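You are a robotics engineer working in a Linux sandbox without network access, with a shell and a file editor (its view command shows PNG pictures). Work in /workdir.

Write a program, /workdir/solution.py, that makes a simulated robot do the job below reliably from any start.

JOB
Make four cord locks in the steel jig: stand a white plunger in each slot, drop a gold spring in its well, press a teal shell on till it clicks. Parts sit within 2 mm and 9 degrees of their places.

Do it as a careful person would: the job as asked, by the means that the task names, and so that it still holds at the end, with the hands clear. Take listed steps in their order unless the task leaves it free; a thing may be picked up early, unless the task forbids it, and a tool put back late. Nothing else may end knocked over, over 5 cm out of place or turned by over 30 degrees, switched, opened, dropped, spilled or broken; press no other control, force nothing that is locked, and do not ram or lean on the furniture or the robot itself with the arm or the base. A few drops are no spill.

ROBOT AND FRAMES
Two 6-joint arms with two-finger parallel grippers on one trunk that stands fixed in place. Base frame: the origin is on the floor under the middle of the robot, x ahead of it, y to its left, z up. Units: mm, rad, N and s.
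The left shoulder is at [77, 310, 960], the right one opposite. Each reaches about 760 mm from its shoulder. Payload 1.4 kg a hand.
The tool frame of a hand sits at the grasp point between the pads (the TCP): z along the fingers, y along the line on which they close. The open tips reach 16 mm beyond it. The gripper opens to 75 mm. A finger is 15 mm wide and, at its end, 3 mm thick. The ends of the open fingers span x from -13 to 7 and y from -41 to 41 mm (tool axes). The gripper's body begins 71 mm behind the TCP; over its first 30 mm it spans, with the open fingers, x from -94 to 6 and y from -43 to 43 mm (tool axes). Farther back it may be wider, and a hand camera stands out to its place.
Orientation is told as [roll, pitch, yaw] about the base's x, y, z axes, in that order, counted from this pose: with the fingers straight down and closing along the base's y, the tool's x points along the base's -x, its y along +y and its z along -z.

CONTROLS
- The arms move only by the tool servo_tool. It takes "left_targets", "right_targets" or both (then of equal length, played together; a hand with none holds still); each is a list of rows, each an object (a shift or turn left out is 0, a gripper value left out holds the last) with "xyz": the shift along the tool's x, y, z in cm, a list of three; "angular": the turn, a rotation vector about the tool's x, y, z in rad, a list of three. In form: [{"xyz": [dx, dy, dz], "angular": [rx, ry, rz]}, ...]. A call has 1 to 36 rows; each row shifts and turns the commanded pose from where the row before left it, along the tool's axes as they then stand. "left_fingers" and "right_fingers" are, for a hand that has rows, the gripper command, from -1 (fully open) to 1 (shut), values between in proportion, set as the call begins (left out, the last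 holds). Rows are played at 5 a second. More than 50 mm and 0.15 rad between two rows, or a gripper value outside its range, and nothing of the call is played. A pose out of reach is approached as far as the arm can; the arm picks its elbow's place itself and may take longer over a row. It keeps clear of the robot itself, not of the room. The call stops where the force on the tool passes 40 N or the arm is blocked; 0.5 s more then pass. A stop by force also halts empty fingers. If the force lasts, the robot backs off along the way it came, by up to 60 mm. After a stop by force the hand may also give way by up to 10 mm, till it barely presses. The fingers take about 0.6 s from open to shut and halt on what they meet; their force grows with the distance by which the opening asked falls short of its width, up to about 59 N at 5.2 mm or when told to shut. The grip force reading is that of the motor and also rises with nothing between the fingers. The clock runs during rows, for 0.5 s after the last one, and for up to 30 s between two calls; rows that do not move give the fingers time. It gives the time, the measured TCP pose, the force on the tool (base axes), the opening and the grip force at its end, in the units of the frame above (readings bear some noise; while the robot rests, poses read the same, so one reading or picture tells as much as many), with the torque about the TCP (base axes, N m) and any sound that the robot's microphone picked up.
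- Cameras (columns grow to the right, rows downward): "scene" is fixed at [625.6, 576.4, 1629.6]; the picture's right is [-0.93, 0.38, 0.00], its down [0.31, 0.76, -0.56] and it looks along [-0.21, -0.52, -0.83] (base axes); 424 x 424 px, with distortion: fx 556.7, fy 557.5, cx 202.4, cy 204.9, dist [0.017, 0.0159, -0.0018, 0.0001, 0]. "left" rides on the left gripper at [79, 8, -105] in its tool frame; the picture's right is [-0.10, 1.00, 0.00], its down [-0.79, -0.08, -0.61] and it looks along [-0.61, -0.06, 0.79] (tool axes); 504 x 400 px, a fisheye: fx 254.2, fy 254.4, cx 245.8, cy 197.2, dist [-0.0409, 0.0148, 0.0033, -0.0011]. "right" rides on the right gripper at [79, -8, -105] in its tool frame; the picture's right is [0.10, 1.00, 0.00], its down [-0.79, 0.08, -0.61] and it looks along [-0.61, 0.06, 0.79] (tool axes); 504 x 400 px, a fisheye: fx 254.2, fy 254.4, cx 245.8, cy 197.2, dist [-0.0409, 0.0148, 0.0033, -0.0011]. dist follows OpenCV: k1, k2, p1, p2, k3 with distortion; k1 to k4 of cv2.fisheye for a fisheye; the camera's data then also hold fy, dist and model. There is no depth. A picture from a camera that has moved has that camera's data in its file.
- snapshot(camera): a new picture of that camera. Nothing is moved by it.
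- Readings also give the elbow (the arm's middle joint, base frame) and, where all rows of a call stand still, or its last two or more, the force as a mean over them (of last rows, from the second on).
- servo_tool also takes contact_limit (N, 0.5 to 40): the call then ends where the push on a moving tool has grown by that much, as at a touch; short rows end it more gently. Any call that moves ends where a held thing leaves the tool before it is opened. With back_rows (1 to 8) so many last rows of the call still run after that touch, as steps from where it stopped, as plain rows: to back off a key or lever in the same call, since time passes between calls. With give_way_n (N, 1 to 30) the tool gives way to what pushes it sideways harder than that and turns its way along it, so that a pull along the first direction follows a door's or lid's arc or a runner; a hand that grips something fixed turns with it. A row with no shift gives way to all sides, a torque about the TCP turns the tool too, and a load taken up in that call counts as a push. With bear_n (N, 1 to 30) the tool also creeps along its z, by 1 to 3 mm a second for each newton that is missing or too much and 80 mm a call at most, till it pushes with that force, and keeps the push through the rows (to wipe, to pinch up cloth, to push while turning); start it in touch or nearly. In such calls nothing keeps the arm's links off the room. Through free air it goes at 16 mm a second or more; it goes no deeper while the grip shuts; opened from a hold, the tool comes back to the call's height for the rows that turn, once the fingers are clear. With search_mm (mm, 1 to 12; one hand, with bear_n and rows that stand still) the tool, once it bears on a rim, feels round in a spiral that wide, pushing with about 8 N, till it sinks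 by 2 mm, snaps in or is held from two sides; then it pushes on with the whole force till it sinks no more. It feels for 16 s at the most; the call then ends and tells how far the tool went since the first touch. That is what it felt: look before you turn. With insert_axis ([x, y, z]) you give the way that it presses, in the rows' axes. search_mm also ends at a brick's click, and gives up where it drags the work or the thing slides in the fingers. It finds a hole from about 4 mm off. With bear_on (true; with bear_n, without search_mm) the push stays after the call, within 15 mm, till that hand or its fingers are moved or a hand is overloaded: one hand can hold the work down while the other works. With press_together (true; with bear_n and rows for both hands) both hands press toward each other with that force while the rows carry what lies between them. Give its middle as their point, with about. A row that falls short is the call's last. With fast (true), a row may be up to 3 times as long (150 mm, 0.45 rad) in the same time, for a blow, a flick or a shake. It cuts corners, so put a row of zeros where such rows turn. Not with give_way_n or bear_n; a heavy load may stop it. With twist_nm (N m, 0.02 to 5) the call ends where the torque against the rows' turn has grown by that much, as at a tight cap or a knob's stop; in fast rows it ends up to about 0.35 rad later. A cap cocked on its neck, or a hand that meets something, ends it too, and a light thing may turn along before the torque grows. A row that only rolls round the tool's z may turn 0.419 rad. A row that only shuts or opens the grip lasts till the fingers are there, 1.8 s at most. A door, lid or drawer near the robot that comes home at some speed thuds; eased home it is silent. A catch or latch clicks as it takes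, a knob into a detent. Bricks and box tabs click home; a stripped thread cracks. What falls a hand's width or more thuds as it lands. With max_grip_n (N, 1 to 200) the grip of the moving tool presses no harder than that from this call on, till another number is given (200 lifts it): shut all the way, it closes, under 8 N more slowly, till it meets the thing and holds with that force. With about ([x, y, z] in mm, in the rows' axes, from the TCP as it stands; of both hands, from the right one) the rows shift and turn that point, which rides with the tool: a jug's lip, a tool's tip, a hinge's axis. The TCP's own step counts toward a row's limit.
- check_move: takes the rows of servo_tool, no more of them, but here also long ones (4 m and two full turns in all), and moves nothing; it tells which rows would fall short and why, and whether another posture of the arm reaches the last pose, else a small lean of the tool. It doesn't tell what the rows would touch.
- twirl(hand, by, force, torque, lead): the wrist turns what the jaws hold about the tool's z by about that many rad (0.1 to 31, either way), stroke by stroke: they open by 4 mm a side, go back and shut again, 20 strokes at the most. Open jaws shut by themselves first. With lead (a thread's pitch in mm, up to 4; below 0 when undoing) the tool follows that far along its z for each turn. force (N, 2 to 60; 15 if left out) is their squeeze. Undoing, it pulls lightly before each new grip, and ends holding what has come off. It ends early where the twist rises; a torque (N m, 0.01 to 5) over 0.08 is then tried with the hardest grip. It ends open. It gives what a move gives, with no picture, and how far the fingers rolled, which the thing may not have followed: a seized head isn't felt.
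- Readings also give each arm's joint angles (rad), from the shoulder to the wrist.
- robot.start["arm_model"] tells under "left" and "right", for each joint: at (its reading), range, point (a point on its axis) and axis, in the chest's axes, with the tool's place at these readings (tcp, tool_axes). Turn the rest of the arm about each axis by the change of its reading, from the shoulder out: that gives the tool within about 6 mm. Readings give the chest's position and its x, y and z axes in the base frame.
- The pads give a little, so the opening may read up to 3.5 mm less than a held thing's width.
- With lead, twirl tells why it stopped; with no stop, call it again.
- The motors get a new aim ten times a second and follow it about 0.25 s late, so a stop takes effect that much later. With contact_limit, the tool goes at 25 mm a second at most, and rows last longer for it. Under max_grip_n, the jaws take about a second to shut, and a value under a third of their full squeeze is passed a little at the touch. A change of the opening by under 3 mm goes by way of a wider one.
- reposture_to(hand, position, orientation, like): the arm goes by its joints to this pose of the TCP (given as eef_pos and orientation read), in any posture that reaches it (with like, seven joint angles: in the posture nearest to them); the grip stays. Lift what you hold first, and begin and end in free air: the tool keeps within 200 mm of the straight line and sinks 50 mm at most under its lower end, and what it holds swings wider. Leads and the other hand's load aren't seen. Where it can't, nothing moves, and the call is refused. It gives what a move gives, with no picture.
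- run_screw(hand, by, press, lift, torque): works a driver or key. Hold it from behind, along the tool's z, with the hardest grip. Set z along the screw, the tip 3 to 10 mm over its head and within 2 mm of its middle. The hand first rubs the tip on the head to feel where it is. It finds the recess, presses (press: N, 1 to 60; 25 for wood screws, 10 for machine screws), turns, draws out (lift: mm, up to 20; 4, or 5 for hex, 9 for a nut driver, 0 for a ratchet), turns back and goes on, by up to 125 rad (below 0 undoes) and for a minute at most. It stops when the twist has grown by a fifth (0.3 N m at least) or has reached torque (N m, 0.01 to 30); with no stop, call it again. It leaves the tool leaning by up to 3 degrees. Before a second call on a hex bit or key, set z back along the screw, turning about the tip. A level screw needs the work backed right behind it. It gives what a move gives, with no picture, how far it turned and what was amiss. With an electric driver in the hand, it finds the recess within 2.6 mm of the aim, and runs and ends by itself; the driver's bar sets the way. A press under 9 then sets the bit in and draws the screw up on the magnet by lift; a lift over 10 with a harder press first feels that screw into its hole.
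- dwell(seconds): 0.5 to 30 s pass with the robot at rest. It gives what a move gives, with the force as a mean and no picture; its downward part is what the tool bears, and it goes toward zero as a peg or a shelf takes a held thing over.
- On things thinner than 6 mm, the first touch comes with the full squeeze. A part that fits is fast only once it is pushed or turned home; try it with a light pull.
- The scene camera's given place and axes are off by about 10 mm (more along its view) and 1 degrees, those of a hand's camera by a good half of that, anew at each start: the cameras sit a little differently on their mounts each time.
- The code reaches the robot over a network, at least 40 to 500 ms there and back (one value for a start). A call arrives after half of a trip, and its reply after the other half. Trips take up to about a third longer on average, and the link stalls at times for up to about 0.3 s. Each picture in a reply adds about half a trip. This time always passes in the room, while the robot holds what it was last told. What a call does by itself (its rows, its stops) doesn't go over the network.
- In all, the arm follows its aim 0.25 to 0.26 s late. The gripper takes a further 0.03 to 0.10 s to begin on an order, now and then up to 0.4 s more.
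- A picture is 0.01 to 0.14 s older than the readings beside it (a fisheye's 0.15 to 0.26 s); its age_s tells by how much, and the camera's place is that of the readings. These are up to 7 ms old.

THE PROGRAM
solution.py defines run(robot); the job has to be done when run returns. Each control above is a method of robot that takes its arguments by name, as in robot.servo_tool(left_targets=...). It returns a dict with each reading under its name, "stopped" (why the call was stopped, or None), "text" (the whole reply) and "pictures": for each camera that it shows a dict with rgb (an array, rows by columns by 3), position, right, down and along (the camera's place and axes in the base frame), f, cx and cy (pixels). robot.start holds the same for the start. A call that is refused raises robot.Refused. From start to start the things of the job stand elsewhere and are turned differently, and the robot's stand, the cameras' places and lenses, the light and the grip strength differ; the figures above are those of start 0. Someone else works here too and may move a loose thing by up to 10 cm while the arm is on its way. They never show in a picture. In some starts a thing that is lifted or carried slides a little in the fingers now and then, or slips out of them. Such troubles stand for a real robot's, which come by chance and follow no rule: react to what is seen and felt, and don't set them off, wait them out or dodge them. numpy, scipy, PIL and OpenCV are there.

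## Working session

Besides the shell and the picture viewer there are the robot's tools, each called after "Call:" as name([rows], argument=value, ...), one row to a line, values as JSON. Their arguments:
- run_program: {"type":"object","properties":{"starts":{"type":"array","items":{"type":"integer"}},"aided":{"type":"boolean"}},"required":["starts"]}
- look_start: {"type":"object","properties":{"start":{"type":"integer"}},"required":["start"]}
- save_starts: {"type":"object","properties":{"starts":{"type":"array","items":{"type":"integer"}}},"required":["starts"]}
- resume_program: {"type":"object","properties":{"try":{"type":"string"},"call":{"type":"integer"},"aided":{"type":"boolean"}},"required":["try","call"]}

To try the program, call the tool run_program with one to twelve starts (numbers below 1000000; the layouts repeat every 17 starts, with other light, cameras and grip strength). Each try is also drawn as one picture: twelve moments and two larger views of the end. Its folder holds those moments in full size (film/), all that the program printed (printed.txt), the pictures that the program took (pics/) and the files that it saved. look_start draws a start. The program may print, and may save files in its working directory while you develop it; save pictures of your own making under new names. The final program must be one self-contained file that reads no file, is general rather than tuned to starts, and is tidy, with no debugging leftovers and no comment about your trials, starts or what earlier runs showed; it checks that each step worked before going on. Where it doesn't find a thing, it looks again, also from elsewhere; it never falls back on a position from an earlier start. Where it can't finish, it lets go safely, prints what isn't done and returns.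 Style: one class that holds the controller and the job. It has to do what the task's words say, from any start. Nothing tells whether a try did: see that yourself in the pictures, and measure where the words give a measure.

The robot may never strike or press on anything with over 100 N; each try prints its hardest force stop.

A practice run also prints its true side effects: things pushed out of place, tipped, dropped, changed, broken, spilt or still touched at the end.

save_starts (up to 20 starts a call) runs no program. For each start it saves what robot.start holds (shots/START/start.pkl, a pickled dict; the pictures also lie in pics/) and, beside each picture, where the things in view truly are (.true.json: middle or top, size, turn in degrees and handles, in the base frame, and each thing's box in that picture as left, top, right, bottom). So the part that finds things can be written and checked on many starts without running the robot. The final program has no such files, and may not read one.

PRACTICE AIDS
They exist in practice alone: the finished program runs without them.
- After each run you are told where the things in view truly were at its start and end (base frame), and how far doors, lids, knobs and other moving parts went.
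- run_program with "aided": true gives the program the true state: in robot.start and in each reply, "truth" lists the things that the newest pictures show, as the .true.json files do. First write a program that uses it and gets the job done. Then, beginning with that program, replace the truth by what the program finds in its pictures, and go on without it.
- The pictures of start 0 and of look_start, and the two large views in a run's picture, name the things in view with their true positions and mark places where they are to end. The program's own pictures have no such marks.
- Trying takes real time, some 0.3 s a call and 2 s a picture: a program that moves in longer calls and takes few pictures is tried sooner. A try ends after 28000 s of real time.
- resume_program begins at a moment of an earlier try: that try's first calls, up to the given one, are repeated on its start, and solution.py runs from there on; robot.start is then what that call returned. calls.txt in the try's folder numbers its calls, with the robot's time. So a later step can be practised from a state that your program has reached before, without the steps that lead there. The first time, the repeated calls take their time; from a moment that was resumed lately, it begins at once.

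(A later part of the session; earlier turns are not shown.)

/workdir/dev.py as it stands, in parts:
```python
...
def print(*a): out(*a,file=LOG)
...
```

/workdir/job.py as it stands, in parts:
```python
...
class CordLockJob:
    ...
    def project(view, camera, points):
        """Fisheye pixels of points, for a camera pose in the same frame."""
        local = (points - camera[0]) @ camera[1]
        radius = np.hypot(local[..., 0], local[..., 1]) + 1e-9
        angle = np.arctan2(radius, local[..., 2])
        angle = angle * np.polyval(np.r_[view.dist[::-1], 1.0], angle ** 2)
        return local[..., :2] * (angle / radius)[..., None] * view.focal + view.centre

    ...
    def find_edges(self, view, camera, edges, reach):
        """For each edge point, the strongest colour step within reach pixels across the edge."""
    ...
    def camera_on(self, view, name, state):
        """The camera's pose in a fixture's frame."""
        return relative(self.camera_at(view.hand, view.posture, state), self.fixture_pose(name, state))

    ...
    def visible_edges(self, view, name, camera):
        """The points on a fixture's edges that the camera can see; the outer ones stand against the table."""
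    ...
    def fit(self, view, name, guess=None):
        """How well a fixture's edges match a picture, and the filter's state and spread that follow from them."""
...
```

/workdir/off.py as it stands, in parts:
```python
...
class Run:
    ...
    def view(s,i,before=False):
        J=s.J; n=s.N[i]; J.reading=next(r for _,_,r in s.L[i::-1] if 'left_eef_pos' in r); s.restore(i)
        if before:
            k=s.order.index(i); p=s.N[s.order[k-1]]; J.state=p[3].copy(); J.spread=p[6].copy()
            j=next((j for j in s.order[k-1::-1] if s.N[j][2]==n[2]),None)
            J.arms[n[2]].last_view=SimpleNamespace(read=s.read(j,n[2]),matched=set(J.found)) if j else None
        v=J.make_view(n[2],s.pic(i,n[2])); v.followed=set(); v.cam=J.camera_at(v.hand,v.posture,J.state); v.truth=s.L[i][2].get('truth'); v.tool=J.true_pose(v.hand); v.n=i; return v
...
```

```bash
cd /workdir; cat src/e_search.py src/f_motion.py
```

```text
    # ---------------------------------------------------------------- finding the fixtures

    def search(self, view, name, anywhere):
        """Likely values of a fixture's x, y, yaw and the table's height, the best first."""
        length, width, height, seats = FIXTURES[name]
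        eye = (camera := self.camera_at(view.hand, view.posture, self.state))[0]
        level, known = self.state[TABLE_STATE] + height, self.state[FIXTURE_STATE[name]]
        middle, span, cell = (eye[:2], SIGHT, 2.0) if anywhere else (known[:2], 150.0, 1.0)
        steps = np.arange(-span, span + 1, cell)
        ground = np.stack(np.broadcast_arrays(middle[0] + steps, middle[1] + steps[:, None], level), -1)
        pixels = self.project(view, camera, ground)
        shown = self.is_free(view.free, pixels) & (np.linalg.norm(ground - eye, axis=-1) < SIGHT)
        flat = sample(view.image, pixels)
        field = edge_field(flat, 0.8) * shown[..., None]
        busy = cv2.blur(np.linalg.norm(field, axis=-1), (int(10 / cell),) * 2)
        plain = (np.ptp(flat, axis=-1) < 0.4 * flat.max(-1) + 8) & shown
        sides, ends = outline(length, width, step=length / 12), outline(length, width, step=width / 8)
        points, normals = (np.vstack([sides[k][sides[2][:, 0] == 0], ends[k][ends[2][:, 0] != 0]]) for k in (0, 2))
        marks = np.vstack([points[:, :2], seats, 0.5 * np.add(seats[:-1], seats[1:])]) @ [1, 1j]
        facing, count = (normals[:, :2] @ [1, 1j]) ** 2, len(points)

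        def scores(trials, blur):
            layers = np.dstack([cv2.GaussianBlur(field, (0, 0), blur / cell) * (1 + blur / 3), busy, shown])
            spin = np.exp(1j * trials[:, 2:3])
            spots = (trials[:, :1] + 1j * trials[:, 1:2] + marks * spin * trials[:, 3:] + span * (1 + 1j)) / cell
            values = sample(layers.astype(np.float32), np.stack([spots.real, spots.imag], -1))
            edge = ((values[:, :count, 0] - 1j * values[:, :count, 1]) * facing * spin ** 2).real
            texture = values[:, count:count + 4, 2].mean(1) - values[:, count + 4:, 2].mean(1)
            return np.minimum(edge, 0.8).sum(1) / (values[:, :count, 3].sum(1) + 0.2 * count) + 0.4 * texture

        random, guesses = np.random.default_rng(0), []
        if anywhere:
            inside = (cv2.blur(np.float32(plain), (13, 13)) > 0.6) & (cv2.blur(busy, (25, 25)) > 0.1)
            centres = (ground[..., :2] - middle)[::2, ::2][inside[::2, ::2]]
            batches = [np.c_[centres, np.tile([yaw, 1.0], (len(centres), 1))] for yaw in np.arange(0, np.pi, 0.07)]
        else:
            batches = [random.normal([0, 0, known[2], 1], [10, 10, 0.05, 0.025], (4000, 4))]
        if not len(batches[0]):
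            return []
        trials, score = np.vstack(batches), np.concatenate([scores(batch, 3.0) for batch in batches])
        for _ in range(4 if anywhere else 1):
            best = trials[np.argmax(score)]
            score[np.linalg.norm(trials[:, :2] - best[:2], axis=1) < 25] = -1
            for blur in (2.5, 1.8, 1.2, 0.8):
                nearby = random.normal(best, blur * np.array([1, 1, 0.012, 0.012]), (600, 4))
                value = scores(nearby, blur)
                best = nearby[np.argsort(value)[-5:]].mean(0)
            centre = eye + (np.r_[middle + best[:2], level] - eye) / best[3]
            guesses.append((value.max(), np.r_[centre[:2], best[2], centre[2] - height]))
        return [guess for value, guess in sorted(guesses, key=lambda item: -item[0]) if value > (0.6 if anywhere else 0.4)]

    def stocked(self, view, name, index, state):
        """Whether a holder's pocket shows its part; None where the pocket is not in view."""
        length, width, height, depth = PARTS[name]
        seat, camera = np.r_[FIXTURES[name][3][index], 0.0], self.camera_on(view, name, state)
        body = np.mgrid[-0.35:0.36:0.1, -0.3:0.31:0.3, 0.5:1.01:0.25].reshape(3, -1).T * [length, width, height - depth]
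        pixels = self.project(view, camera, seat + body)
        if not self.is_free(view.free, pixels).all():
            return None
        plate = sample(view.image, self.project(view, camera, seat + outline(length + 12, width + 16)[0]))
        return np.mean(part_colour(name, sample(view.image, pixels), np.median(plate, 0))) > 0.15

    def discover(self, view, name):
        """Look for a fixture all over a picture."""
        index = FIXTURE_STATE[name]
        for guess in self.search(view, name, anywhere=True):
            before = self.state.copy(), self.spread.copy()
            state = self.state.copy()
            state[np.r_[index, TABLE_STATE]] = guess
            if name != "jig":
                stock = [self.stocked(view, name, pocket, state) for pocket in self.stock[name]]
                if stock.count(True) < 0.6 * len(stock):
                    continue
            self.spread[index] = self.spread[:, index] = 0
            self.state[index] = guess[:3]
            if name in self.found:
                self.state[index[2]] += np.pi * np.round((before[0][index[2]] - guess[2]) / np.pi)
            self.loosen(name, 40.0, 0.3)
            if self.accept(self.fit(view, name, np.r_[self.state[index], guess[3]]), 0.7):
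                self.found.add(name)
                return True
            self.state, self.spread = before
        return False

    def track(self, view, name, first):
        """Measure a known fixture where it is expected; the first in a picture is also sought close by."""
        fits = [self.fit(view, name)]
        if first and fits[0][0] < 0.85:
            fits += [self.fit(view, name, guess) for guess in self.search(view, name, anywhere=False)]
        return self.accept(max(fits, key=lambda fit: fit[0]), 0.6 if first else 0.8)

    def measure(self, view, target=None):
        """Measure the known fixtures in a picture, the target first, and seek the others."""
        self.drift(view)
        shown = {name: self.visible_edges(view, name, self.camera_on(view, name, self.state)).nearness.sum()
                 for name in self.found}
        view.matched = set()
        for name in sorted(shown, key=lambda name: (name != target, -shown[name])):
            if shown[name] > (4 if name == target else 16) and self.track(view, name, not view.matched):
                view.matched.add(name)
        view.matched |= {name for name in FIXTURES if name not in self.found and self.discover(view, name)}
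        return view

    def snap(self, hand):
        return self.make_view(hand, self.robot.snapshot(camera=hand)["pictures"][hand])

    def look(self, hand, target=None):
        return self.measure(self.snap(hand), target)

    # ---------------------------------------------------------------- motion

    def play(self, hand, poses, opening=None, rest=1, **options):
        """Lead a hand through read poses, then let it rest."""
        arm, rows = self.arms[hand], []
        for before, after in zip([arm.command] + poses, poses):
            shift, axes = relative(after, before)
            rows.append({"xyz": (shift / 10).tolist(), "angular": turn_of(axes).tolist()})
        options[hand + "_targets"] = rows + [{"xyz": [0.0, 0.0, 0.0]}] * rest
        if opening is not None:
            options[hand + "_fingers"] = float(np.clip(1 - 2 * opening / MAX_OPENING, -1, 1))
        self.reading = self.robot.servo_tool(**options)
        arm.command = poses[-1] if poses else arm.command
        if self.reading["stopped"] or distance(arm.command, self.read_pose(hand)) > 35:
            arm.command = self.read_pose(hand)
        if arm.held and opening is None and self.reading[hand + "_opening"] < 1.0:
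            raise Slip(f"the {arm.held.name} slipped out of the {hand} hand")
        if self.reading["stopped"] and poses:
            raise Setback(f"the {hand} arm was stopped: {self.reading['stopped']}")

    def route(self, hand, goal, step=40.0):
        """Read poses from the last command to a goal: straight if near, else by the joints; a long way ends slowly."""
        arm, start = self.arms[hand], self.arms[hand].command
        first, last = self.solve(hand, start)[0], self.solve(hand, goal)[0]
        swing, shift = turn_of(start[1].T @ goal[1]), goal[0] - start[0]
        parts = np.linspace(0, 1, 2 + int(distance(start, goal) / min(step / 6, 2.5)))
        poses = [(start[0] + shift * part, start[1] @ turn(swing * part)) for part in parts]
        if np.abs(last - first).max() > 0.3 and (np.linalg.norm(shift[:2]) > 30 or np.linalg.norm(swing) > 0.3):
            for k in range(1, len(parts) - 1):
                position, axes = self.chain(arm, first + (last - first) * parts[k])[0]
                poses[k] = np.r_[position[:2], poses[k][0][2]], axes
        bends = np.abs(np.diff([self.solve(hand, pose)[0] for pose in poses], axis=0)).max(1)
        effort = np.cumsum([max(np.linalg.norm(a[0] - b[0]) / step, np.linalg.norm(turn_of(a[1].T @ b[1])) / 0.11, bend / 0.13)
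                            for a, b, bend in zip(poses, poses[1:], bends)])
        marks = np.linspace(0, effort[-1], int(effort[-1]) + 2)[1:]
        if distance(start, goal) > 25 and step > 10:
            marks = np.r_[marks[:-1], effort[-1] - np.array([0.4, 0.12, 0.0]) * marks[0]]
        return [poses[1 + min(np.searchsorted(effort, mark), len(effort) - 1)] for mark in marks]

    def go(self, hand, true, step=40.0, rest=2, **options):
        """Move to a true pose."""
        goal = self.read_for(hand, true)
        if self.solve(hand, goal)[1] < -0.03:
            raise Setback(f"a pose is out of the {hand} arm's reach")
        poses = self.route(hand, goal, step)
        while len(poses) > 32:
            self.play(hand, poses[:24], rest=0)
            poses = poses[24:]
        self.play(hand, poses, rest=rest, **options)

    def shift(self, hand, vector, step=5.0, **options):
        """Shift a hand's command along a straight line."""
        position, axes = self.arms[hand].command
        count = int(np.linalg.norm(vector) / step) + 1
        self.play(hand, [(position + vector * k / count, axes) for k in range(1, count + 1)], **options)

    def steer(self, hand, true, gain=1.0, step=5.0):
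        """Shift the command by what the tool lacks of a true pose."""
        arm, goal = self.arms[hand], self.read_for(hand, true)
        position = arm.command[0] + gain * (goal[0] - self.read_pose(hand)[0])
        self.play(hand, self.route(hand, (position, goal[1]), step), rest=0)

    def miss(self, hand, true):
        """How far the tool is from a true pose; its height counts little."""
        return np.linalg.norm((true[0] - self.true_pose(hand)[0]) * [1, 1, 0.3])

    def align(self, hand, name, target, tolerance):
        """Bring the tool to a pose that moves with a fixture, against the joints' friction."""
        for _ in range(3):
            for _ in range(6):
                if self.miss(hand, target()) > tolerance:
                    self.steer(hand, target(), gain=0.7)
            view = self.watch(hand, name)
            if self.miss(hand, target()) < tolerance + 0.25:
                break
        return view

    def watch(self, hand, name):
        """Look at a fixture from close by."""
        for _ in range(2):
            view = self.look(hand, name)
            if name in view.matched:
                return view
        raise Setback(f"the {name} fixture is not where it was")

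    def overhead(self, hand, true):
        """The pose at travelling height over a true pose, drawn in as far as the reach requires."""
        position = np.r_[true[0][:2], self.state[TABLE_STATE] + TRAVEL]
        inward = unit((self.arms[hand].upright[0] - position) * [1, 1, 0])
        for _ in range(30):
            if self.solve(hand, self.read_for(hand, (position, true[1])))[0][2] > ELBOW.travel:
                break
            position = position + 3 * inward
        return position, true[1]

    def rise(self, hand):
        """Leave a fixture upward."""
        if self.true_pose(hand)[0][2] < self.state[TABLE_STATE] + TRAVEL - 15:
            self.shift(hand, 25 * UP, step=13.0, rest=0)
            self.go(hand, self.overhead(hand, self.true_pose(hand)), rest=0)

    def park(self, hand):
        home = np.array([260.0, 460.0 * SIDE[hand], 980.0]), tool_axes(0.0)
        if distance(home, self.true_pose(hand)) > 80:
            self.rise(hand)
            self.go(hand, home, rest=0)

    def make_room(self, hand):
        for other in HANDS:
            if other != hand:
                self.park(other)
```

```bash
cd /workdir; cat src/g_plan.py src/h_steps.py; cat dev.py x3.py x4.py mk.sh build.sh
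```

```text
    # ---------------------------------------------------------------- planning

    def yaw(self, name):
        return self.state[FIXTURE_STATE[name]][2]

    def stance(self, name, grip, fixture, point):
        """The cost and the heading, told from a fixture's yaw, of the best way to hold a part at a point."""
        if name == "spring":
            turns = np.arange(8) * np.pi / 4
        else:
            turns = np.array([0.0, np.pi]) + grip.endwise * np.pi / 2
        costs = []
        for angle in turns:
            pose = grip_pose(point, self.yaw(fixture) + angle, grip.tilt)
            if self.solve(grip.hand, pose)[1] < -0.45:
                costs.append(np.inf)
                continue
            read = self.read_for(grip.hand, pose)
            angles, margin = self.solve(grip.hand, read)
            margin = min(margin, self.solve(grip.hand, raised(read, 25.0))[1])
            strain = 2 * max(0.0, 0.1 - margin) + 2 * max(0.0, ELBOW.good - angles[2]) ** 2 + 0.02 * abs(angles[5])
            costs.append(strain if margin > 0 else np.inf)
        return min(costs), turns[np.argmin(costs)]

    def grips(self, name):
        """The ways to hold a part, each with its cost: across its thickness or by its ends, and tilted."""
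        return [SimpleNamespace(hand=hand, endwise=endwise, tilt=tilt, cost=2 * (tilt - TILTS[0]) ** 2 + 0.3 * endwise)
                for hand in HANDS for endwise in (False, True)[:1 if name == "spring" else 2] for tilt in TILTS]

    def plan(self, name, slots):
        """The grip, pocket and slot of the next transfer, so that the remaining ones stay feasible."""
        pockets, height = self.stock[name], GRIP_HEIGHT[name]
        grips = self.grips(name)
        take = np.array([[self.stance(name, grip, name, self.seat(name, pocket, height - PARTS[name][3]))[0]
                          for grip in grips] for pocket in pockets])
        put = np.array([[self.stance(name, grip, "jig", self.seat("jig", slot, height + SEATED[name] + 8))[0]
                         for grip in grips] for slot in slots])
        costs = np.minimum(take[:, None] + put + [grip.cost for grip in grips], 9.0)
        best, count = costs.min(2), min(len(pockets), len(slots))
        pairs = min((list(zip(some, others)) for some in permutations(range(len(pockets)), count)
                     for others in permutations(range(len(slots)), count)),
                    key=lambda pairs: sum(best[pair] ** 2 for pair in pairs))
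        pairs = [pair for pair in pairs if best[pair] < 9]
        if not pairs:
            raise Setback(f"no {name} can be brought to the jig")
        pocket, slot = max(pairs, key=lambda pair: best[pair])
        return grips[np.argmin(costs[pocket, slot])], pockets[pocket], slots[slot]

    # ---------------------------------------------------------------- steps

    def survey(self):
        """Place the cameras relative to the fingers, and find all fixtures from several places."""
        starts = {hand: self.make_view(hand, self.robot.start["pictures"][hand]) for hand in HANDS}
        for hand in HANDS:
            self.make_room(hand)
            views = [starts[hand]]
            for x, y, z, heading in LOOKOUTS:
                self.go(hand, (np.array([x, y * SIDE[hand], z]), tool_axes(heading * SIDE[hand], TILTS[0])), opening=12.0)
                views.append(self.snap(hand))
            if not self.calibrate_fingers(views[:2]) and not self.calibrate_fingers(views[2:]):
                raise Setback(f"the {hand} camera does not show the fingers")
            for view in views:
                self.mask_gripper(view)
                self.measure(view)
        for hand in HANDS[::-1]:
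            self.seek(hand, set(FIXTURES))
        if missing := set(FIXTURES) - self.found:
            raise Setback(f"not found: {sorted(missing)}")

    def seek(self, hand, names):
        """Look over the table from further places, until these fixtures are found."""
        for x, y, z, heading in MORE_LOOKOUTS:
            if names <= self.found:
                return
            self.make_room(hand)
            self.go(hand, (np.array([x, y * SIDE[hand], z]), tool_axes(heading * SIDE[hand], TILTS[1])))
            self.look(hand)

    def arrive(self, hand, name, target, opening=None):
        """Travel to over a pose at a fixture, and make sure that the fixture is still there."""
        self.rise(hand)
        self.go(hand, self.overhead(hand, target()), opening=opening)
        if name in self.look(hand, name).matched:
            return
        self.play(hand, [], rest=5)
        if name in (view := self.look(hand, name)).matched:
            return
        self.found.discard(name)
        if not self.discover(view, name):
            self.seek(hand, {name})
        raise Setback(f"the {name} fixture is not where it was")

    def pick(self, name, grip, pocket):
        """Take a part out of its holder."""
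        hand, (length, width, height, depth) = grip.hand, PARTS[name]
        level = GRIP_HEIGHT[name] - depth
        angle = self.stance(name, grip, name, self.seat(name, pocket, level))[1]
        span = length if grip.endwise else width

        def target(over=0.0):
            return grip_pose(self.seat(name, pocket, level + over), self.yaw(name) + angle, grip.tilt)

        self.arrive(hand, name, target, opening=span + 11)
        self.go(hand, target(height - GRIP_HEIGHT[name] + 15))
        self.watch(hand, name)
        self.steer(hand, target(height - GRIP_HEIGHT[name] + 6))
        self.steer(hand, target())
        self.align(hand, name, target, 0.7)
        self.play(hand, [], opening=span + 2.5)
        self.play(hand, [], opening=0.0, rest=3)
        self.loosen(name, 0.5, 0.005)
        self.watch(hand, name)
        if not span - 3.5 < self.reading[hand + "_opening"] < span + 1.5:
            raise Setback(f"the fingers closed to {self.reading[hand + '_opening']} mm on a {name}")
        position, axes = self.true_pose(hand)
        tilt = np.arctan2(-axes[2, 0], -axes[2, 2])
        foot = axes.T @ (self.seat(name, pocket, 0.3 - depth) - position) * [1, 0, 1]
        upright = tool_axes(0.0, tilt).T @ turn(grip.endwise * np.pi / 2 * UP)
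        self.arms[hand].held = SimpleNamespace(name=name, grip=grip, tilt=tilt, pose=(foot, upright))
        self.stock[name].remove(pocket)
        self.shift(hand, 15 * UP)
        self.loosen(name, 0.7, 0.007)
        self.look(hand, name)

    def foot(self, hand):
        """Where the held part's foot is."""
        return compose(self.true_pose(hand), self.arms[hand].held.pose)[0]

    def fit_part(self, hand, slot):
        """Bring the held part to a slot of the jig and fit it there."""
        held = self.arms[hand].held
        name, start = held.name, ENTRY[held.name]
        angle = self.stance(name, held.grip, "jig", self.seat("jig", slot, GRIP_HEIGHT[name] + SEATED[name] + 8))[1]

        def target(height, offset=(0.0, 0.0)):
            axes = tool_axes(self.yaw("jig") + angle, held.tilt)
            return self.seat("jig", slot, height) + turn(self.yaw("jig") * UP) @ np.r_[offset, 0] - axes @ held.pose[0], axes

        def sunk():
            return self.foot(hand)[2] - self.seat("jig", slot)[2]

        self.arrive(hand, "jig", lambda: target(start))
        self.go(hand, target(start + 20))
        self.watch(hand, "jig")
        self.steer(hand, target(start + 10))
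        for offset in PECKS:
            self.steer(hand, target(start + 3, offset))
            self.align(hand, "jig", lambda: target(start + 3, offset), 0.45)
            done = getattr(self, "fit_" + name)(hand, sunk)
            self.loosen("jig", 0.2, 0.002)
            if done:
                break
            self.shift(hand, (start + 7 - sunk() + self.lead(hand)) * UP)
            self.watch(hand, "jig")
        else:
            raise Setback(f"the {name} does not go in")
        self.play(hand, [], opening=self.reading[hand + "_opening"] + 9, rest=3)
        self.arms[hand].held = None
        self.stages[slot] += 1
        self.shift(hand, 22 * UP)
        self.look(hand, "jig")

    def lead(self, hand):
        """How far the command lies under the tool."""
        return (self.read_pose(hand)[0] - self.arms[hand].command[0])[2]

    def push(self, hand):
        return self.reading[hand + "_contact_force"][2]

    def press(self, hand, way, force):
        """Lower the command by this way at most, until the tool pushes with this force; true at a click."""
        while way > 0 and self.push(hand) < force and self.lead(hand) < force + 2:
            self.shift(hand, -min(way, 2.0) * UP, rest=0)
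            way -= 2.0
            if self.reading.get("heard"):
                return True
        return False

    def wiggle(self, hand, sink, radius):
        """Lower the command along a narrow helix."""
        position, axes = self.arms[hand].command
        parts = np.arange(1, 9) / 8
        circle = np.c_[np.cos(4 * np.pi * parts), np.sin(4 * np.pi * parts), 0 * parts] * radius * (parts < 1)[:, None]
        self.play(hand, [(position + offset - sink * part * UP, axes) for part, offset in zip(parts, circle)])

    def relax(self, hand):
        """Take the push off the tool."""
        self.shift(hand, max(0.0, self.lead(hand) - 1.5) * UP)

    def fit_plunger(self, hand, sunk):
        """Lower a plunger into its slot until it stands on the bottom."""
        self.press(hand, 16.0, 5.0)
        for radius in (1.2, 2.2):
            if sunk() > SEATED["plunger"] + 1.2:
                self.wiggle(hand, 0.5, radius)
                self.press(hand, 8.0, 6.0)
        self.relax(hand)
        self.watch(hand, "jig")
        return sunk() < SEATED["plunger"] + 2.5

    def fit_spring(self, hand, sunk):
        """Lower a spring into the plunger's well, from where it drops the rest of the way."""
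        depth = ENTRY["spring"] - 3.5
        self.press(hand, sunk() - depth + 4.0 - self.lead(hand), 4.0)
        if sunk() > depth:
            self.wiggle(hand, 1.0, 1.5)
            self.press(hand, sunk() - depth + 4.0 - self.lead(hand), 4.0)
        self.watch(hand, "jig")
        return sunk() < depth

    def fit_shell(self, hand, sunk):
        """Slide a shell over plunger and spring, and press until it clicks."""
        clicked = self.press(hand, 30.0, 8.0) or sunk() < 7.0 and self.press(hand, 14.0, 20.0)
        self.relax(hand)
        return clicked

    # ---------------------------------------------------------------- the job

    def assemble(self):
        self.survey()
        for stage, name in enumerate(PARTS):
            while (slots := [slot for slot in range(4) if self.stages[slot] == stage]) and self.stock[name]:
                try:
                    grip, pocket, slot = self.plan(name, slots)
                except Setback as setback:
                    print(setback)
                    break
                self.make_room(grip.hand)
                self.pick(name, grip, pocket)
                self.fit_part(grip.hand, slot)
        for hand in HANDS:
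            self.park(hand)

import pickle, time, traceback, copy
np.set_printoptions(suppress=True, linewidth=220, precision=2)
NM={'plunger':'white plunger','spring':'gold spring','shell':'teal shell'}
LOG=open('dev.txt','w',buffering=1); out=print
def print(*a): out(*a,file=LOG)
class Rec:
    def __init__(s, robot):
        s.r = robot; s.start = robot.start; s.Refused = robot.Refused; s.log = [('start', {}, robot.start)]; s.truth = robot.start.get('truth'); s.fix = {}
        s.things = {}; s.note(robot.start)
    def note(s, r):
        if r.get('truth'):
            s.truth = r['truth']
            for t in s.truth:
                if t['name'] not in NM.values():
                    o = s.fix.get(t['name'])
                    if o and np.linalg.norm(np.subtract(o['centre'], t['centre'])) > 4: print('!!! MOVED', t['name'], o['centre'], o['yaw'], t['centre'], t['yaw'])
                    s.fix[t['name']] = t
    def __getattr__(s, name):
        def f(**k):
            r = getattr(s.r, name)(**k); q = dict(r); q['pictures'] = {c: {a: b for a, b in p.items() if a != 'rgb'} for c, p in (r.get('pictures') or {}).items()}
            s.log.append((name, k, q)); s.note(r)
            if name != 'snapshot':
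                h = k.get('hand') or ('left' if 'left_targets' in k else 'right')
                print('   ', len(s.log) - 1, h[0], 't', r['time_s'], r[h + '_eef_pos'], 'F', r[h + '_contact_force'], 'op', r[h + '_opening'], r[h + '_grip_force'], r['stopped'] or '', r.get('heard') or '')
            return r
        return f
    def near(s, p, d=15):
        return [(t['name'][-6:], t['centre'], t['yaw'], t['tilt']) for t in s.truth or [] if t['name'] in NM.values() and np.linalg.norm(np.array(t['centre'])[:2] - p[:2]) < d]
class Dev(CordLockJob):
    def make_view(s, *a):
        v = CordLockJob.make_view(s, *a); v.n = len(s.robot.log) - 1; return v
    def world(s, fx, pose):
        F = s.robot.fix.get('steel jig' if fx == 'jig' else fx + ' holder')
        if not F: return None
        y = np.radians(F['yaw']); y += np.pi * np.round((s.yaw(fx) - y) / np.pi)
        return compose((np.r_[F['centre'][:2], 740 + FIXTURES[fx][2]], turn(y * UP)), relative(pose, s.fixture_pose(fx)))
    def measure(s, v, target=None):
        t0 = time.process_time(); CordLockJob.measure(s, v, target); hand = v.hand; a = s.arms[hand]; tool = s.true_pose(hand, v.read); msg = ''
        if a.held and target in s.found:
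            nm = a.held.name; c = compose(compose(tool, a.held.pose), (np.array([0, 0, PARTS[nm][2] / 2]), np.eye(3))); w = s.world(target, c)
            T = [t for t in s.robot.truth or [] if t['name'] == NM[nm]]
            msg = f'foot {relative(compose(tool, a.held.pose), s.fixture_pose(target))[0]}'
            if w and T:
                t = min(T, key=lambda t: np.linalg.norm(w[0] - t['centre'])); e = w[0] - t['centre']; hd = unit((tool[1] @ [-1, 0, 0]) * [1, 1, 0])
                msg += f" ERR {nm} {np.array([e @ hd, e @ np.cross(UP, hd), e[2]])} true {t['centre']} {t['yaw']} {t['tilt']}"
        elif target == 'jig': msg = str(s.robot.near(tool[0], 20))
        print('  look', v.n, hand[0], target, ' '.join(f"{n[:3]}{'' if n in v.matched else '!'}:" + ','.join(f'{a:.2f}/{b:.1f}' for a, b in m) for n, m in v.seen.items()), f'{time.process_time()-t0:.1f}s', msg)
        s.notes.append(('look', v.n, hand, s.state.copy(), a.mount, a.command, s.spread.copy(), copy.deepcopy((s.stages, s.stock, a.held, s.found))))
        return v
    def plan(s, *a):
        t0 = time.process_time(); p = CordLockJob.plan(s, *a); print('PLAN', a, p, f'{time.process_time()-t0:.1f}s'); return p
def run(robot):
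    r = Rec(robot); J = Dev(r); J.notes = []
    try: go(J, r)
    except Exception: print(traceback.format_exc())
    finally:
        print('END stages', J.stages, 'calls', len(r.log)); out('END stages', J.stages, 'calls', len(r.log))
        pickle.dump(r.log, open('log.pkl', 'wb')); pickle.dump(J.notes, open('notes.pkl', 'wb'))
def go(J,r):
    J.survey()
    for stage, name in enumerate(PARTS):
        for attempt in range(7):
            slots=[slot for slot in range(4) if J.stages[slot]==stage]
            if not slots or not J.stock[name]: break
            try: grip,pocket,slot=J.plan(name,slots)
            except Setback as e: print('!!! SETBACK',e); break
            h=grip.hand
            try:
                J.make_room(h); J.pick(name,grip,pocket); J.fit_part(h,slot)
            except Slip as e:
                print('!!! SLIP',e, J.true_pose(h)[0]); J.arms[h].held=None
                J.play(h,[],opening=30.0,rest=4); J.rise(h); p,A=J.true_pose(h); J.look(h)
                hd=np.arctan2(-A[1,0],-A[0,0])
                for a in (0.5,-0.5):
                    try: J.go(h,J.overhead(h,(p-turn((hd+a)*UP)@[50,0,0],tool_axes(hd+a,0.2)))); J.look(h)
                    except Setback: pass
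                print('!!! LOOSE',[(t['centre'],t['yaw'],t['tilt']) for t in r.truth or [] if t['name']==NM[name] and (t['tilt']>8 or t['centre'][2]<755)])
            except Setback as e:
                print('!!! SETBACK',e)
                if J.arms[h].held: raise
                if 'moved' in str(e):
                    J.found.discard(name); J.look(h); J.seek(h,{name})
                else: J.play(h,[],opening=J.reading[h+'_opening']+8,rest=3); J.rise(h)
    for h in HANDS: J.park(h)
def around(J,h,point,tag,r,name):
    ids=[]; base=J.arms[h].upright[0]; az=np.arctan2(*(point-base)[1::-1])
    for a in (-1.5,-0.5,0.5,1.5):
        for tilt,back in ((0.17,15),(0.35,5),(0.5,5),(0.5,30)):
            pose=np.r_[point[:2]-back*np.array([np.cos(az+a),np.sin(az+a)]),J.state[TABLE_STATE]+95],tool_axes(az+a,tilt)
            q,m=J.solve(h,J.read_for(h,pose))
            if m>0 and q[2]>0.7:
                J.go(h,pose,opening=70.0); ids.append(J.look(h).n); break
    T=[(t['centre'],t['yaw'],t['tilt']) for t in r.truth or [] if t['name']==NM[name]]
    print('!!! DROP',tag,name,point,ids,T); J.notes.append(('drop',tag,name,point,ids,T))
def go(J,r):
    rng=np.random.default_rng(int(abs(r.start['left_eef_pos'][0])*10)); J.survey(); J.notes.append(('surveyed',len(r.log)))
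    for name,what in (('plunger','fit'),('plunger','fit'),('spring','fit'),('plunger','holder'),('spring','holder'),('shell','holder'),('spring','table'),('shell','table'),('shell','jig'),('spring','jig'),('plunger','jig')):
        stage=list(PARTS).index(name); slots=[s for s in range(4) if J.stages[s]==stage]
        try:
            grip,pocket,slot=J.plan(name,slots or [1]); h=grip.hand; J.make_room(h); J.pick(name,grip,pocket)
            if what=='fit': J.fit_part(h,slot); continue
            if what=='holder': J.shift(h,rng.uniform(10,45)*UP,step=15)
            else:
                held=J.arms[h].held; ang=J.stance(name,grip,'jig',J.seat('jig',slot,20))[1]; A=tool_axes(J.yaw('jig')+ang,held.tilt)
                P=J.seat('jig',slot,ENTRY[name]+rng.uniform(12,45))-A@held.pose[0]
                if what=='table': P=0.5*(P+J.true_pose(h)[0])+np.r_[rng.uniform(-30,30,2),0]; P[2]=rng.uniform(825,850)
                J.rise(h); J.go(h,J.overhead(h,(P,A)))
                J.go(h,(P,A))
            point=J.foot(h); J.arms[h].held=None
            J.shift(h,np.r_[rng.normal(0,2,2),8],opening=J.reading[h+'_opening']+14,rest=5)
            J.rise(h); around(J,h,point,what,r,name); J.rise(h)
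        except Setback as e:
            print('!!! SETBACK',name,what,e)
            for h in HANDS:
                if J.arms[h].held: J.arms[h].held=None; J.play(h,[],opening=30.0,rest=3)
                try: J.rise(h)
                except Setback: pass
cd /workdir; sh build.sh; cat job.py dev.py $1 > solution.py; python3 -c "import ast;ast.parse(open('solution.py').read())"; python3 -m pyflakes job.py 2>/dev/null
cd /workdir; cat src/[a-y]_*.py > job.py
```

```bash
cd /workdir; cat off.py o1.py o2.py drops.py ed.py t14.py reach.py; ls runs; ls runs/012_start38 | head -20
```

```text
import pickle, json, glob, copy, sys, numpy as np, cv2, time
from types import SimpleNamespace
import job
from job import *
np.set_printoptions(suppress=True,linewidth=200,precision=2)
def save(name,im): cv2.imwrite(name,np.clip(im,0,255).astype(np.uint8)[...,::-1])
def mk(st): return CordLockJob(SimpleNamespace(start=st))
def grid(ims,cols):
    ims=list(ims); h=max(i.shape[0] for i in ims); w=max(i.shape[1] for i in ims)
    ims=[np.pad(i,((0,h-i.shape[0]),(0,w-i.shape[1]),(0,0))) for i in ims]
    while len(ims)%cols: ims.append(ims[0]*0)
    return np.vstack([np.hstack(ims[i:i+cols]) for i in range(0,len(ims),cols)])
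class U(pickle.Unpickler):
    def find_class(s,m,n): return getattr(job,n) if m.startswith('<') else super().find_class(m,n)
class Run:
    def __init__(s,name):
        s.dir=sorted(glob.glob(f'runs/{name}')+glob.glob(f'runs/{name}_*'))[0]; s.L=pickle.load(open(s.dir+'/log.pkl','rb')); s.N={}; s.order=[]
        for n in U(open(s.dir+'/notes.pkl','rb')).load():
            if n[0]=='look': s.N[n[1]]=n; s.order.append(n[1])
        s.J=mk(s.L[0][2]); s.snaps=[i for i,l in enumerate(s.L) if l[0]=='snapshot']
        s.files=sorted((f for f in glob.glob(s.dir+'/pics/*.png') if int(f.split('/')[-1].split('_')[0])),key=lambda f:int(f.split('/')[-1].split('_')[0]))
        if len(s.files)!=len(s.snaps): print('pics',len(s.files),'snaps',len(s.snaps))
    def pic(s,i,cam):
        p=dict(s.L[i][2]['pictures'][cam])
        if 'rgb' not in p: p['rgb']=cv2.imread(s.files[s.snaps.index(i)])[...,::-1]
        return p
    def restore(s,i):
        J=s.J; n=s.N[i]; J.state=n[3].copy(); J.spread=n[6].copy(); a=J.arms[n[2]]; a.mount=n[4]; a.command=n[5]
        J.stages,J.stock,a.held,J.found=copy.deepcopy(n[7][:4])
    def view(s,i,before=False):
        J=s.J; n=s.N[i]; J.reading=next(r for _,_,r in s.L[i::-1] if 'left_eef_pos' in r); s.restore(i)
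        if before:
            k=s.order.index(i); p=s.N[s.order[k-1]]; J.state=p[3].copy(); J.spread=p[6].copy()
            j=next((j for j in s.order[k-1::-1] if s.N[j][2]==n[2]),None)
            J.arms[n[2]].last_view=SimpleNamespace(read=s.read(j,n[2]),matched=set(J.found)) if j else None
        v=J.make_view(n[2],s.pic(i,n[2])); v.followed=set(); v.cam=J.camera_at(v.hand,v.posture,J.state); v.truth=s.L[i][2].get('truth'); v.tool=J.true_pose(v.hand); v.n=i; return v
    def read(s,i,hand):
        J=s.J; old=J.reading; J.reading=next(r for _,_,r in s.L[i::-1] if 'left_eef_pos' in r); p=J.read_pose(hand); J.reading=old; return p
def crop(v,box=(190,90,320,220),k=5,gamma=0.8):
    im=cv2.resize(v.image[box[1]:box[3],box[0]:box[2]],None,fx=k,fy=k,interpolation=cv2.INTER_CUBIC); im=np.ascontiguousarray(255*(np.clip(im,0,255)/255)**gamma)
    cv2.putText(im,str(getattr(v,'n','')),(3,15),0,0.5,(255,255,0))
    def draw(P,col=(255,0,0),cam=None,r=1):
        for u in (CordLockJob.project(v,cam or v.cam,np.array(P,float).reshape(-1,3))+0.5-box[:2])*k-0.5: cv2.circle(im,(int(round(u[0])),int(round(u[1]))),r,col,-1)
    return im,draw
def boxpts(L,W,H,step=1.5):
    o=outline(L+4,W+4,step)[0]*[L/(L+4),W/(W+4),1]; c=np.array([(a*L/2,b*W/2,z) for a in (-1,1) for b in (-1,1) for z in np.arange(0,H,step)])
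    return np.vstack([o,o+H*UP,c])
def overlay(R,i,box=(100,0,400,260),k=2,v=None):
    J=R.J; v=v or R.view(i); v.cam=J.camera_at(v.hand,v.posture,J.state); im,d=crop(v,box,k)
    for n in J.found:
        cam=J.camera_on(v,n,J.state); e=J.visible_edges(v,n,cam).model
        if len(e[0])<5: continue
        m,ac,st=J.find_edges(v,cam,e,3); d(e[0],cam=cam)
        for u in (m[st>2.5]+0.5-box[:2])*k-0.5: cv2.circle(im,(int(round(u[0])),int(round(u[1]))),1,(0,255,0),-1)
    a=J.arms[v.hand]
    if a.held: p=compose(J.true_pose(v.hand),a.held.pose); d(p[0]+boxpts(*PARTS[a.held.name][:3],2)@p[1].T,(0,0,255))
    return im
from off import *
# o1.py run:i,run:i ... [box] [k] [cols]
items=[a.split(':') for a in sys.argv[1].split(',')]; box=tuple(map(int,sys.argv[2].split(','))) if len(sys.argv)>2 else (0,0,504,400); k=float(sys.argv[3]) if len(sys.argv)>3 else 1; cols=int(sys.argv[4]) if len(sys.argv)>4 else 3
Rs={}; ims=[]
for r,i in items:
    r=r or last; last=r
    R=Rs.setdefault(r,None) or Run(r.replace('/','_start')); Rs[r]=R; ims.append(overlay(R,int(i),box,k))
save('pics/m.png',grid(ims,min(cols,len(ims))))
from off import *
# crops round a world point: run:x,y,z:i,i,i ...
ims=[]; half=int(sys.argv[1]); k=float(sys.argv[2]); cols=int(sys.argv[3])
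for a in sys.argv[4:]:
    r,p,I=a.split(':'); R=Run(r.replace('/','_start')); p=np.array(p.split(','),float)
    for i in map(int,I.split(',')):
        v=R.view(i); u=np.clip(np.round(R.J.project(v,v.cam,p)).astype(int),half,[504-half,400-half]); ims.append(crop(v,(u[0]-half,u[1]-half,u[0]+half,u[1]+half),k,0.9)[0])
save('pics/m.png',grid(ims,cols))
from off import *
def samples(pat='012_*',kind=None):
    out=[]
    for d in sorted(glob.glob('runs/'+pat)):
        R=Run(d[5:]); notes=U(open(d+'/notes.pkl','rb')).load(); known=[]
        for n in notes:
            if n[0]!='drop': continue
            _,tag,name,point,ids,T=n; R.restore(ids[-1]); J=R.J
            T={tuple(t['centre']):(np.array(t['centre']),t['yaw'],t['tilt']) for i in ids for t in R.L[i][2].get('truth',[]) if t['name'].endswith(name)}.values()
            fixed=[J.seat(name,p) for p in J.stock[name]]+[J.seat('jig',s) for s in range(4) if J.stages[s]>list(PARTS).index(name)]
            T=[t for t in T if all(np.linalg.norm((t[0]-f)[:2])>4 for f in fixed) and all(np.linalg.norm(t[0]-k)>3 for k in known)]
            t=min(T,key=lambda t:np.linalg.norm((t[0]-point)[:2])) if T else None
            if t: known.append(t[0])
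            if kind in (None,name): out.append(SimpleNamespace(R=R,run=d[-2:],tag=tag,name=name,point=point,ids=ids,truth=t))
    return out
if __name__=='__main__':
    ims=[]
    for s in samples(kind=sys.argv[1]):
        print(s.run,s.tag,s.point.round(),s.ids,s.truth and (s.truth[0],s.truth[1],s.truth[2]))
        if not s.truth: continue
        half=int(sys.argv[2])
        for i in s.ids[:4:2]:
            v=s.R.view(i); u=np.clip(np.round(s.R.J.project(v,v.cam,s.truth[0])).astype(int),half,[504-half,400-half]); ims.append(crop(v,(u[0]-half,u[1]-half,u[0]+half,u[1]+half),110/half,0.9)[0])
    save('pics/m.png',grid(ims,8))
def sub(f,a,b):
    f='/workdir/'+f; s=open(f).read(); assert s.count(a)==1,(f,a[:60],s.count(a)); open(f,'w').write(s.replace(a,b))
def between(f,a,b,new):
    f='/workdir/'+f; s=open(f).read(); i=s.index(a); j=s.index(b,i+1) if b else len(s); open(f,'w').write(s[:i]+new+s[j:])
from reach import *
for s in range(17):
    J,T=layout(s); o=''; t0=time.time()
    for name in PARTS:
        slots=[0,1,2,3]; o+=' | '
        while slots:
            try: g,p,sl=J.plan(name,slots)
            except Setback as e: o+=' X'*len(slots); break
            o+=f" {g.hand[0]}{'E' if g.endwise else ''}{np.degrees(g.tilt):.0f}"; slots.remove(sl); J.stock[name].remove(p)
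    print(s,o,round(time.time()-t0))
from off import *
NM={'jig':'steel jig','plunger':'plunger holder','spring':'spring holder','shell':'shell holder'}
GRIP=np.array([1.0,0,13.0])
def layout(s):
    st=pickle.load(open(f'shots/{s}/start.pkl','rb')); J=mk(st); T={}
    for c in ('scene','left','right'):
        for t in json.load(open(f'shots/{s}/pics/000_{c}.true.json'))['things']: T[t['name']]=t
    for t in st.get('truth') or []: T.setdefault(t['name'],t)
    for n in NM:
        if NM[n] not in T: print('missing',s,n); T[NM[n]]={'centre':[300,150,749],'yaw':-90}
    for n in NM: J.state[FIXTURE_STATE[n]]=[*T[NM[n]]['centre'][:2],np.radians(T[NM[n]]['yaw'])]
    return J,T
def mint(J,h,p,ys):
    for t in range(0,46,3):
        for y in ys:
            R=tool_axes(y,np.radians(t))
            if all(J.solve(h,(p+z*UP-R@GRIP,R))[1]>0.0 for z in (0,25)): return t
    return 99
if __name__=='__main__':
  for s in range(10,17):
    J,T=layout(s); print('layout',s)
    for h in HANDS:
        o=''
        for n,z in (('jig',18),('plunger',8),('shell',11)):
            y=J.state[FIXTURE_STATE[n]][2]
            for g,d in (('T',0),('L',np.pi/2)): o+=f' {n[:3]}{g}:'+','.join('%2d'%mint(J,h,J.seat(n,i,z),[y+d,y+d+np.pi]) for i in range(4))
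        for n in ('jig','spring'): o+=f' {n[:3]}*:'+','.join('%2d'%mint(J,h,J.seat(n,i,15),np.arange(0,6.28,0.26)) for i in range(4))
        print(' ',h[0],o.replace('99','--'))
002_start1
003_start1
004_start1
005_start1
006_start3
006_start8
007_start3
007_start8
008_start1
008_start3
009_start1
009_start11
009_start12
009_start14
009_start16
009_start2
009_start3
009_start4
009_start5
009_start7
009_start8
009_start9
010_start19
010_start20
010_start21
010_start24
010_start25
010_start26
010_start27
010_start28
010_start29
010_start30
010_start32
010_start33
011_start32
012_start35
012_start36
012_start38
012_start41
012_start42
012_start46
calls.txt
dev.txt
film
film.png
log.pkl
notes.pkl
pics
printed.txt
solution.py
```

```bash
cd /workdir; sh build.sh; python3 o1.py 012/38:299,012/46:162,012/42:312,012/46:170,012/46:214,010/24:183 0,0,504,300 1.25 3
```

```text
(no output)
```

View /workdir/pics/m.png

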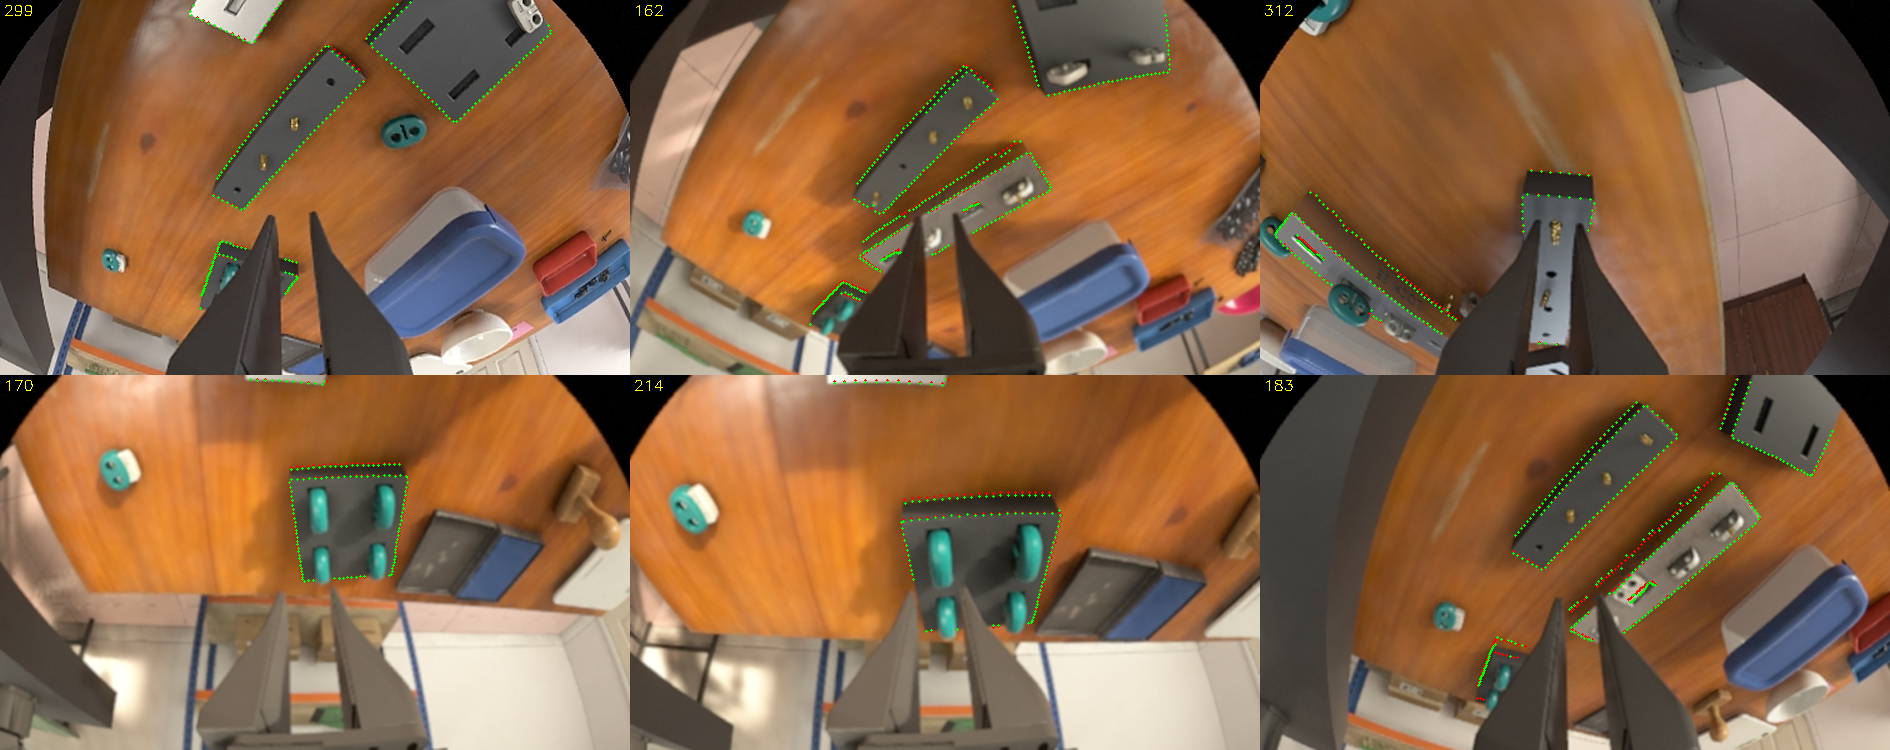

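```bash
cd /workdir; cat > t18.py <<'E'
from off import *
for r,i,name in (('012/38',299,'spring'),('012/46',162,'spring'),('010/24',183,'spring'),('012/42',312,'spring'),('012/46',170,'shell'),('012/46',214,'shell')):
    R=Run(r.replace('/','_start')); J=R.J; v=R.view(i); m,fit=J.fit(v,name); print(r,i,name,round(m,2),v.seen)
    if not fit: 
        print('few',len(J.visible_edges(v,name,J.camera_on(v,name,J.state)).kind)); continue
    cam=J.camera_on(v,name,fit[0]); e=J.visible_edges(v,name,cam); mk_,ac,st=J.find_edges(v,cam,e.model,2); d=((mk_-J.project(v,cam,e.model[0]))*ac).sum(1)
    key=np.c_[e.model[2][:,:2],e.kind,e.outer]
    for k in np.unique(key,axis=0):
        s=(key==k).all(1); print('   ',k,s.sum(),'near',e.nearness[s].mean().round(2),'off',d[s].round(1)[:10],'str',st[s].round()[:10])
E
python3 t18.py
```

```text
012/38 299 spring 0.57 {'spring': [(np.float64(0.5707675652872383), np.float64(0.7954752943808638))]}
    [-1. -0.  0.  1.] 7 near 0.61 off [0.4 0.5 0.3 0.2 0.3 0.4 0.4] str [36. 35. 35. 32. 26. 26. 24.]
    [-0. -1.  0.  1.] 35 near 0.79 off [-0.1 -0.   0.  -0.   0.   0.  -0.   0.1  0.1  0.1] str [40. 42. 42. 37. 31. 30. 29. 24. 23. 25.]
    [0. 1. 1. 1.] 35 near 0.73 off [-0.4 -0.3 -0.2 -0.3 -0.3 -0.1 -0.1 -0.3 -0.4 -0.2] str [29. 27. 26. 25. 23. 19. 17. 17. 20. 21.]
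    [1. 0. 1. 1.] 7 near 0.84 off [-1.9 -2.  -0.3  0.  -2.   0.  -0.5] str [29. 32. 18.  0. 28.  0. 33.]
012/46 162 spring 0.57 {'spring': [(np.float64(0.5744711739173232), np.float64(0.6098274578164998))]}
    [-1. -0.  0.  1.] 7 near 0.53 off [0.3 0.8 0.8 0.5 0.5 0.4 0.2] str [11. 14. 13. 14. 16. 22. 20.]
    [-0. -1.  0.  1.] 35 near 0.67 off [-0.4 -0.1 -0.1 -0.  -0.   0.   0.  -0.   0.2  0.1] str [13. 15. 17. 17. 18. 17. 17. 16. 15. 16.]
    [0. 1. 0. 0.] 11 near 0.83 off [ 0.2  0.1  0.1 -0.1 -0.1  0.  -0.1 -0.1 -0.1 -0.2] str [18. 18. 17. 16. 15. 15. 15. 16. 16. 16.]
    [0. 1. 1. 1.] 35 near 0.63 off [ 0.  -0.  -0.   0.  -0.  -0.  -0.1  0.1 -0.   0.1] str [16. 13. 13. 13. 14. 15. 14. 13. 15. 17.]
    [1. 0. 1. 1.] 7 near 0.71 off [ 0.   0.   2.1  0.   0.  -0.7 -1.2] str [ 0.  0.  7.  0.  0. 10. 15.]
010/24 183 spring 0.57 {'spring': [(np.float64(0.565431537222799), np.float64(0.8042638408108144))]}
    [-1. -0.  0.  1.] 7 near 0.68 off [1.2 1.1 1.4 1.3 1.6 1.4 1.4] str [20. 21. 18. 16. 12. 12. 11.]
    [-0. -1.  0.  1.] 35 near 0.82 off [-0.3 -0.3 -0.2 -0.2 -0.2 -0.3 -0.2 -0.2 -0.2 -0. ] str [20. 20. 20. 20. 20. 20. 18. 18. 18. 16.]
    [0. 1. 0. 0.] 26 near 0.93 off [ 0.  -0.1  0.  -0.   0.1 -0.  -0.  -0.2 -0.1 -0.1] str [19. 21. 21. 21. 21. 21. 22. 21. 20. 20.]
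    [0. 1. 1. 1.] 35 near 0.76 off [-0.3 -0.1 -0.2 -0.1 -0.2 -0.1 -0.2 -0.1 -0.3 -0.2] str [16. 14. 14. 14. 12. 12. 12. 12. 12. 11.]
    [1. 0. 0. 1.] 7 near 0.94 off [-0.1 -0.  -0.  -0.  -0.1 -0.  -0.1] str [21. 25. 26. 26. 27. 22. 19.]
012/42 312 spring 0.0 {}
few 28
012/46 170 shell 0.62 {'shell': [(np.float64(0.618076209247828), np.float64(1.1903618277426042))]}
    [-1. -0.  0.  1.] 12 near 0.46 off [-0.3 -0.3 -0.4 -0.4 -0.3 -0.3 -0.2 -0.2 -0.2 -0.1] str [12. 38. 33. 24. 23. 23. 21. 20. 18. 22.]
    [-0. -1.  0.  1.] 27 near 0.58 off [-0.2 -0.1 -0.   0.  -0.   0.1 -0.1 -0.5 -0.6 -0.7] str [10. 13. 13. 14. 14. 14. 13. 14. 16. 17.]
    [0. 1. 0. 1.] 27 near 0.62 off [-0.3 -0.4 -0.5 -0.6 -0.5 -0.5 -0.6 -0.4 -0.2 -0.3] str [19. 25. 25. 24. 24. 24. 20. 16. 16. 16.]
    [1. 0. 0. 0.] 21 near 0.79 off [-0.3 -0.1 -0.5 -0.1 -0.2 -0.5 -0.2 -0.6 -0.5 -0.3] str [11. 16. 16. 17. 12. 14. 16. 13. 16. 14.]
    [1. 0. 1. 1.] 21 near 0.7 off [-1.1 -0.9 -1.3 -1.3 -1.5 -1.6 -1.4 -1.5 -1.4 -1.5] str [ 9.  9.  9. 11. 13. 18. 18. 15. 17. 19.]
012/46 214 shell 0.45 {'shell': [(np.float64(0.4549354316126584), np.float64(1.9213209206638036))]}
    [-1. -0.  0.  1.] 6 near 0.66 off [-0.5 -0.7 -0.8 -0.3 -0.4 -0.6] str [11. 45. 43. 24. 29. 26.]
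    [-0. -1.  0.  1.] 27 near 0.88 off [-0.2 -0.1 -0.1 -0.   0.  -0.2 -0.3 -0.4 -0.4 -0.4] str [10. 13. 13. 12. 13. 12. 12. 12. 12. 12.]
    [0. 1. 0. 1.] 13 near 0.97 off [-0.8 -0.6 -0.6 -0.5 -0.5 -0.6 -0.7 -0.6 -0.5 -0.5] str [21. 17. 17. 16. 16. 16. 15. 15. 16. 15.]
    [1. 0. 0. 0.] 21 near 1.0 off [-0.5 -0.3 -0.5 -0.4 -0.5 -0.5 -0.5 -0.6 -0.7 -0.8] str [ 8. 17. 12. 16. 14. 14. 13. 16. 11. 14.]
    [1. 0. 1. 1.] 21 near 1.0 off [-2.  -1.8 -1.8 -2.  -1.9 -2.  -1.9 -2.  -1.9 -1.9] str [10.  9.  9. 12. 14. 11. 13. 15. 15. 12.]
```

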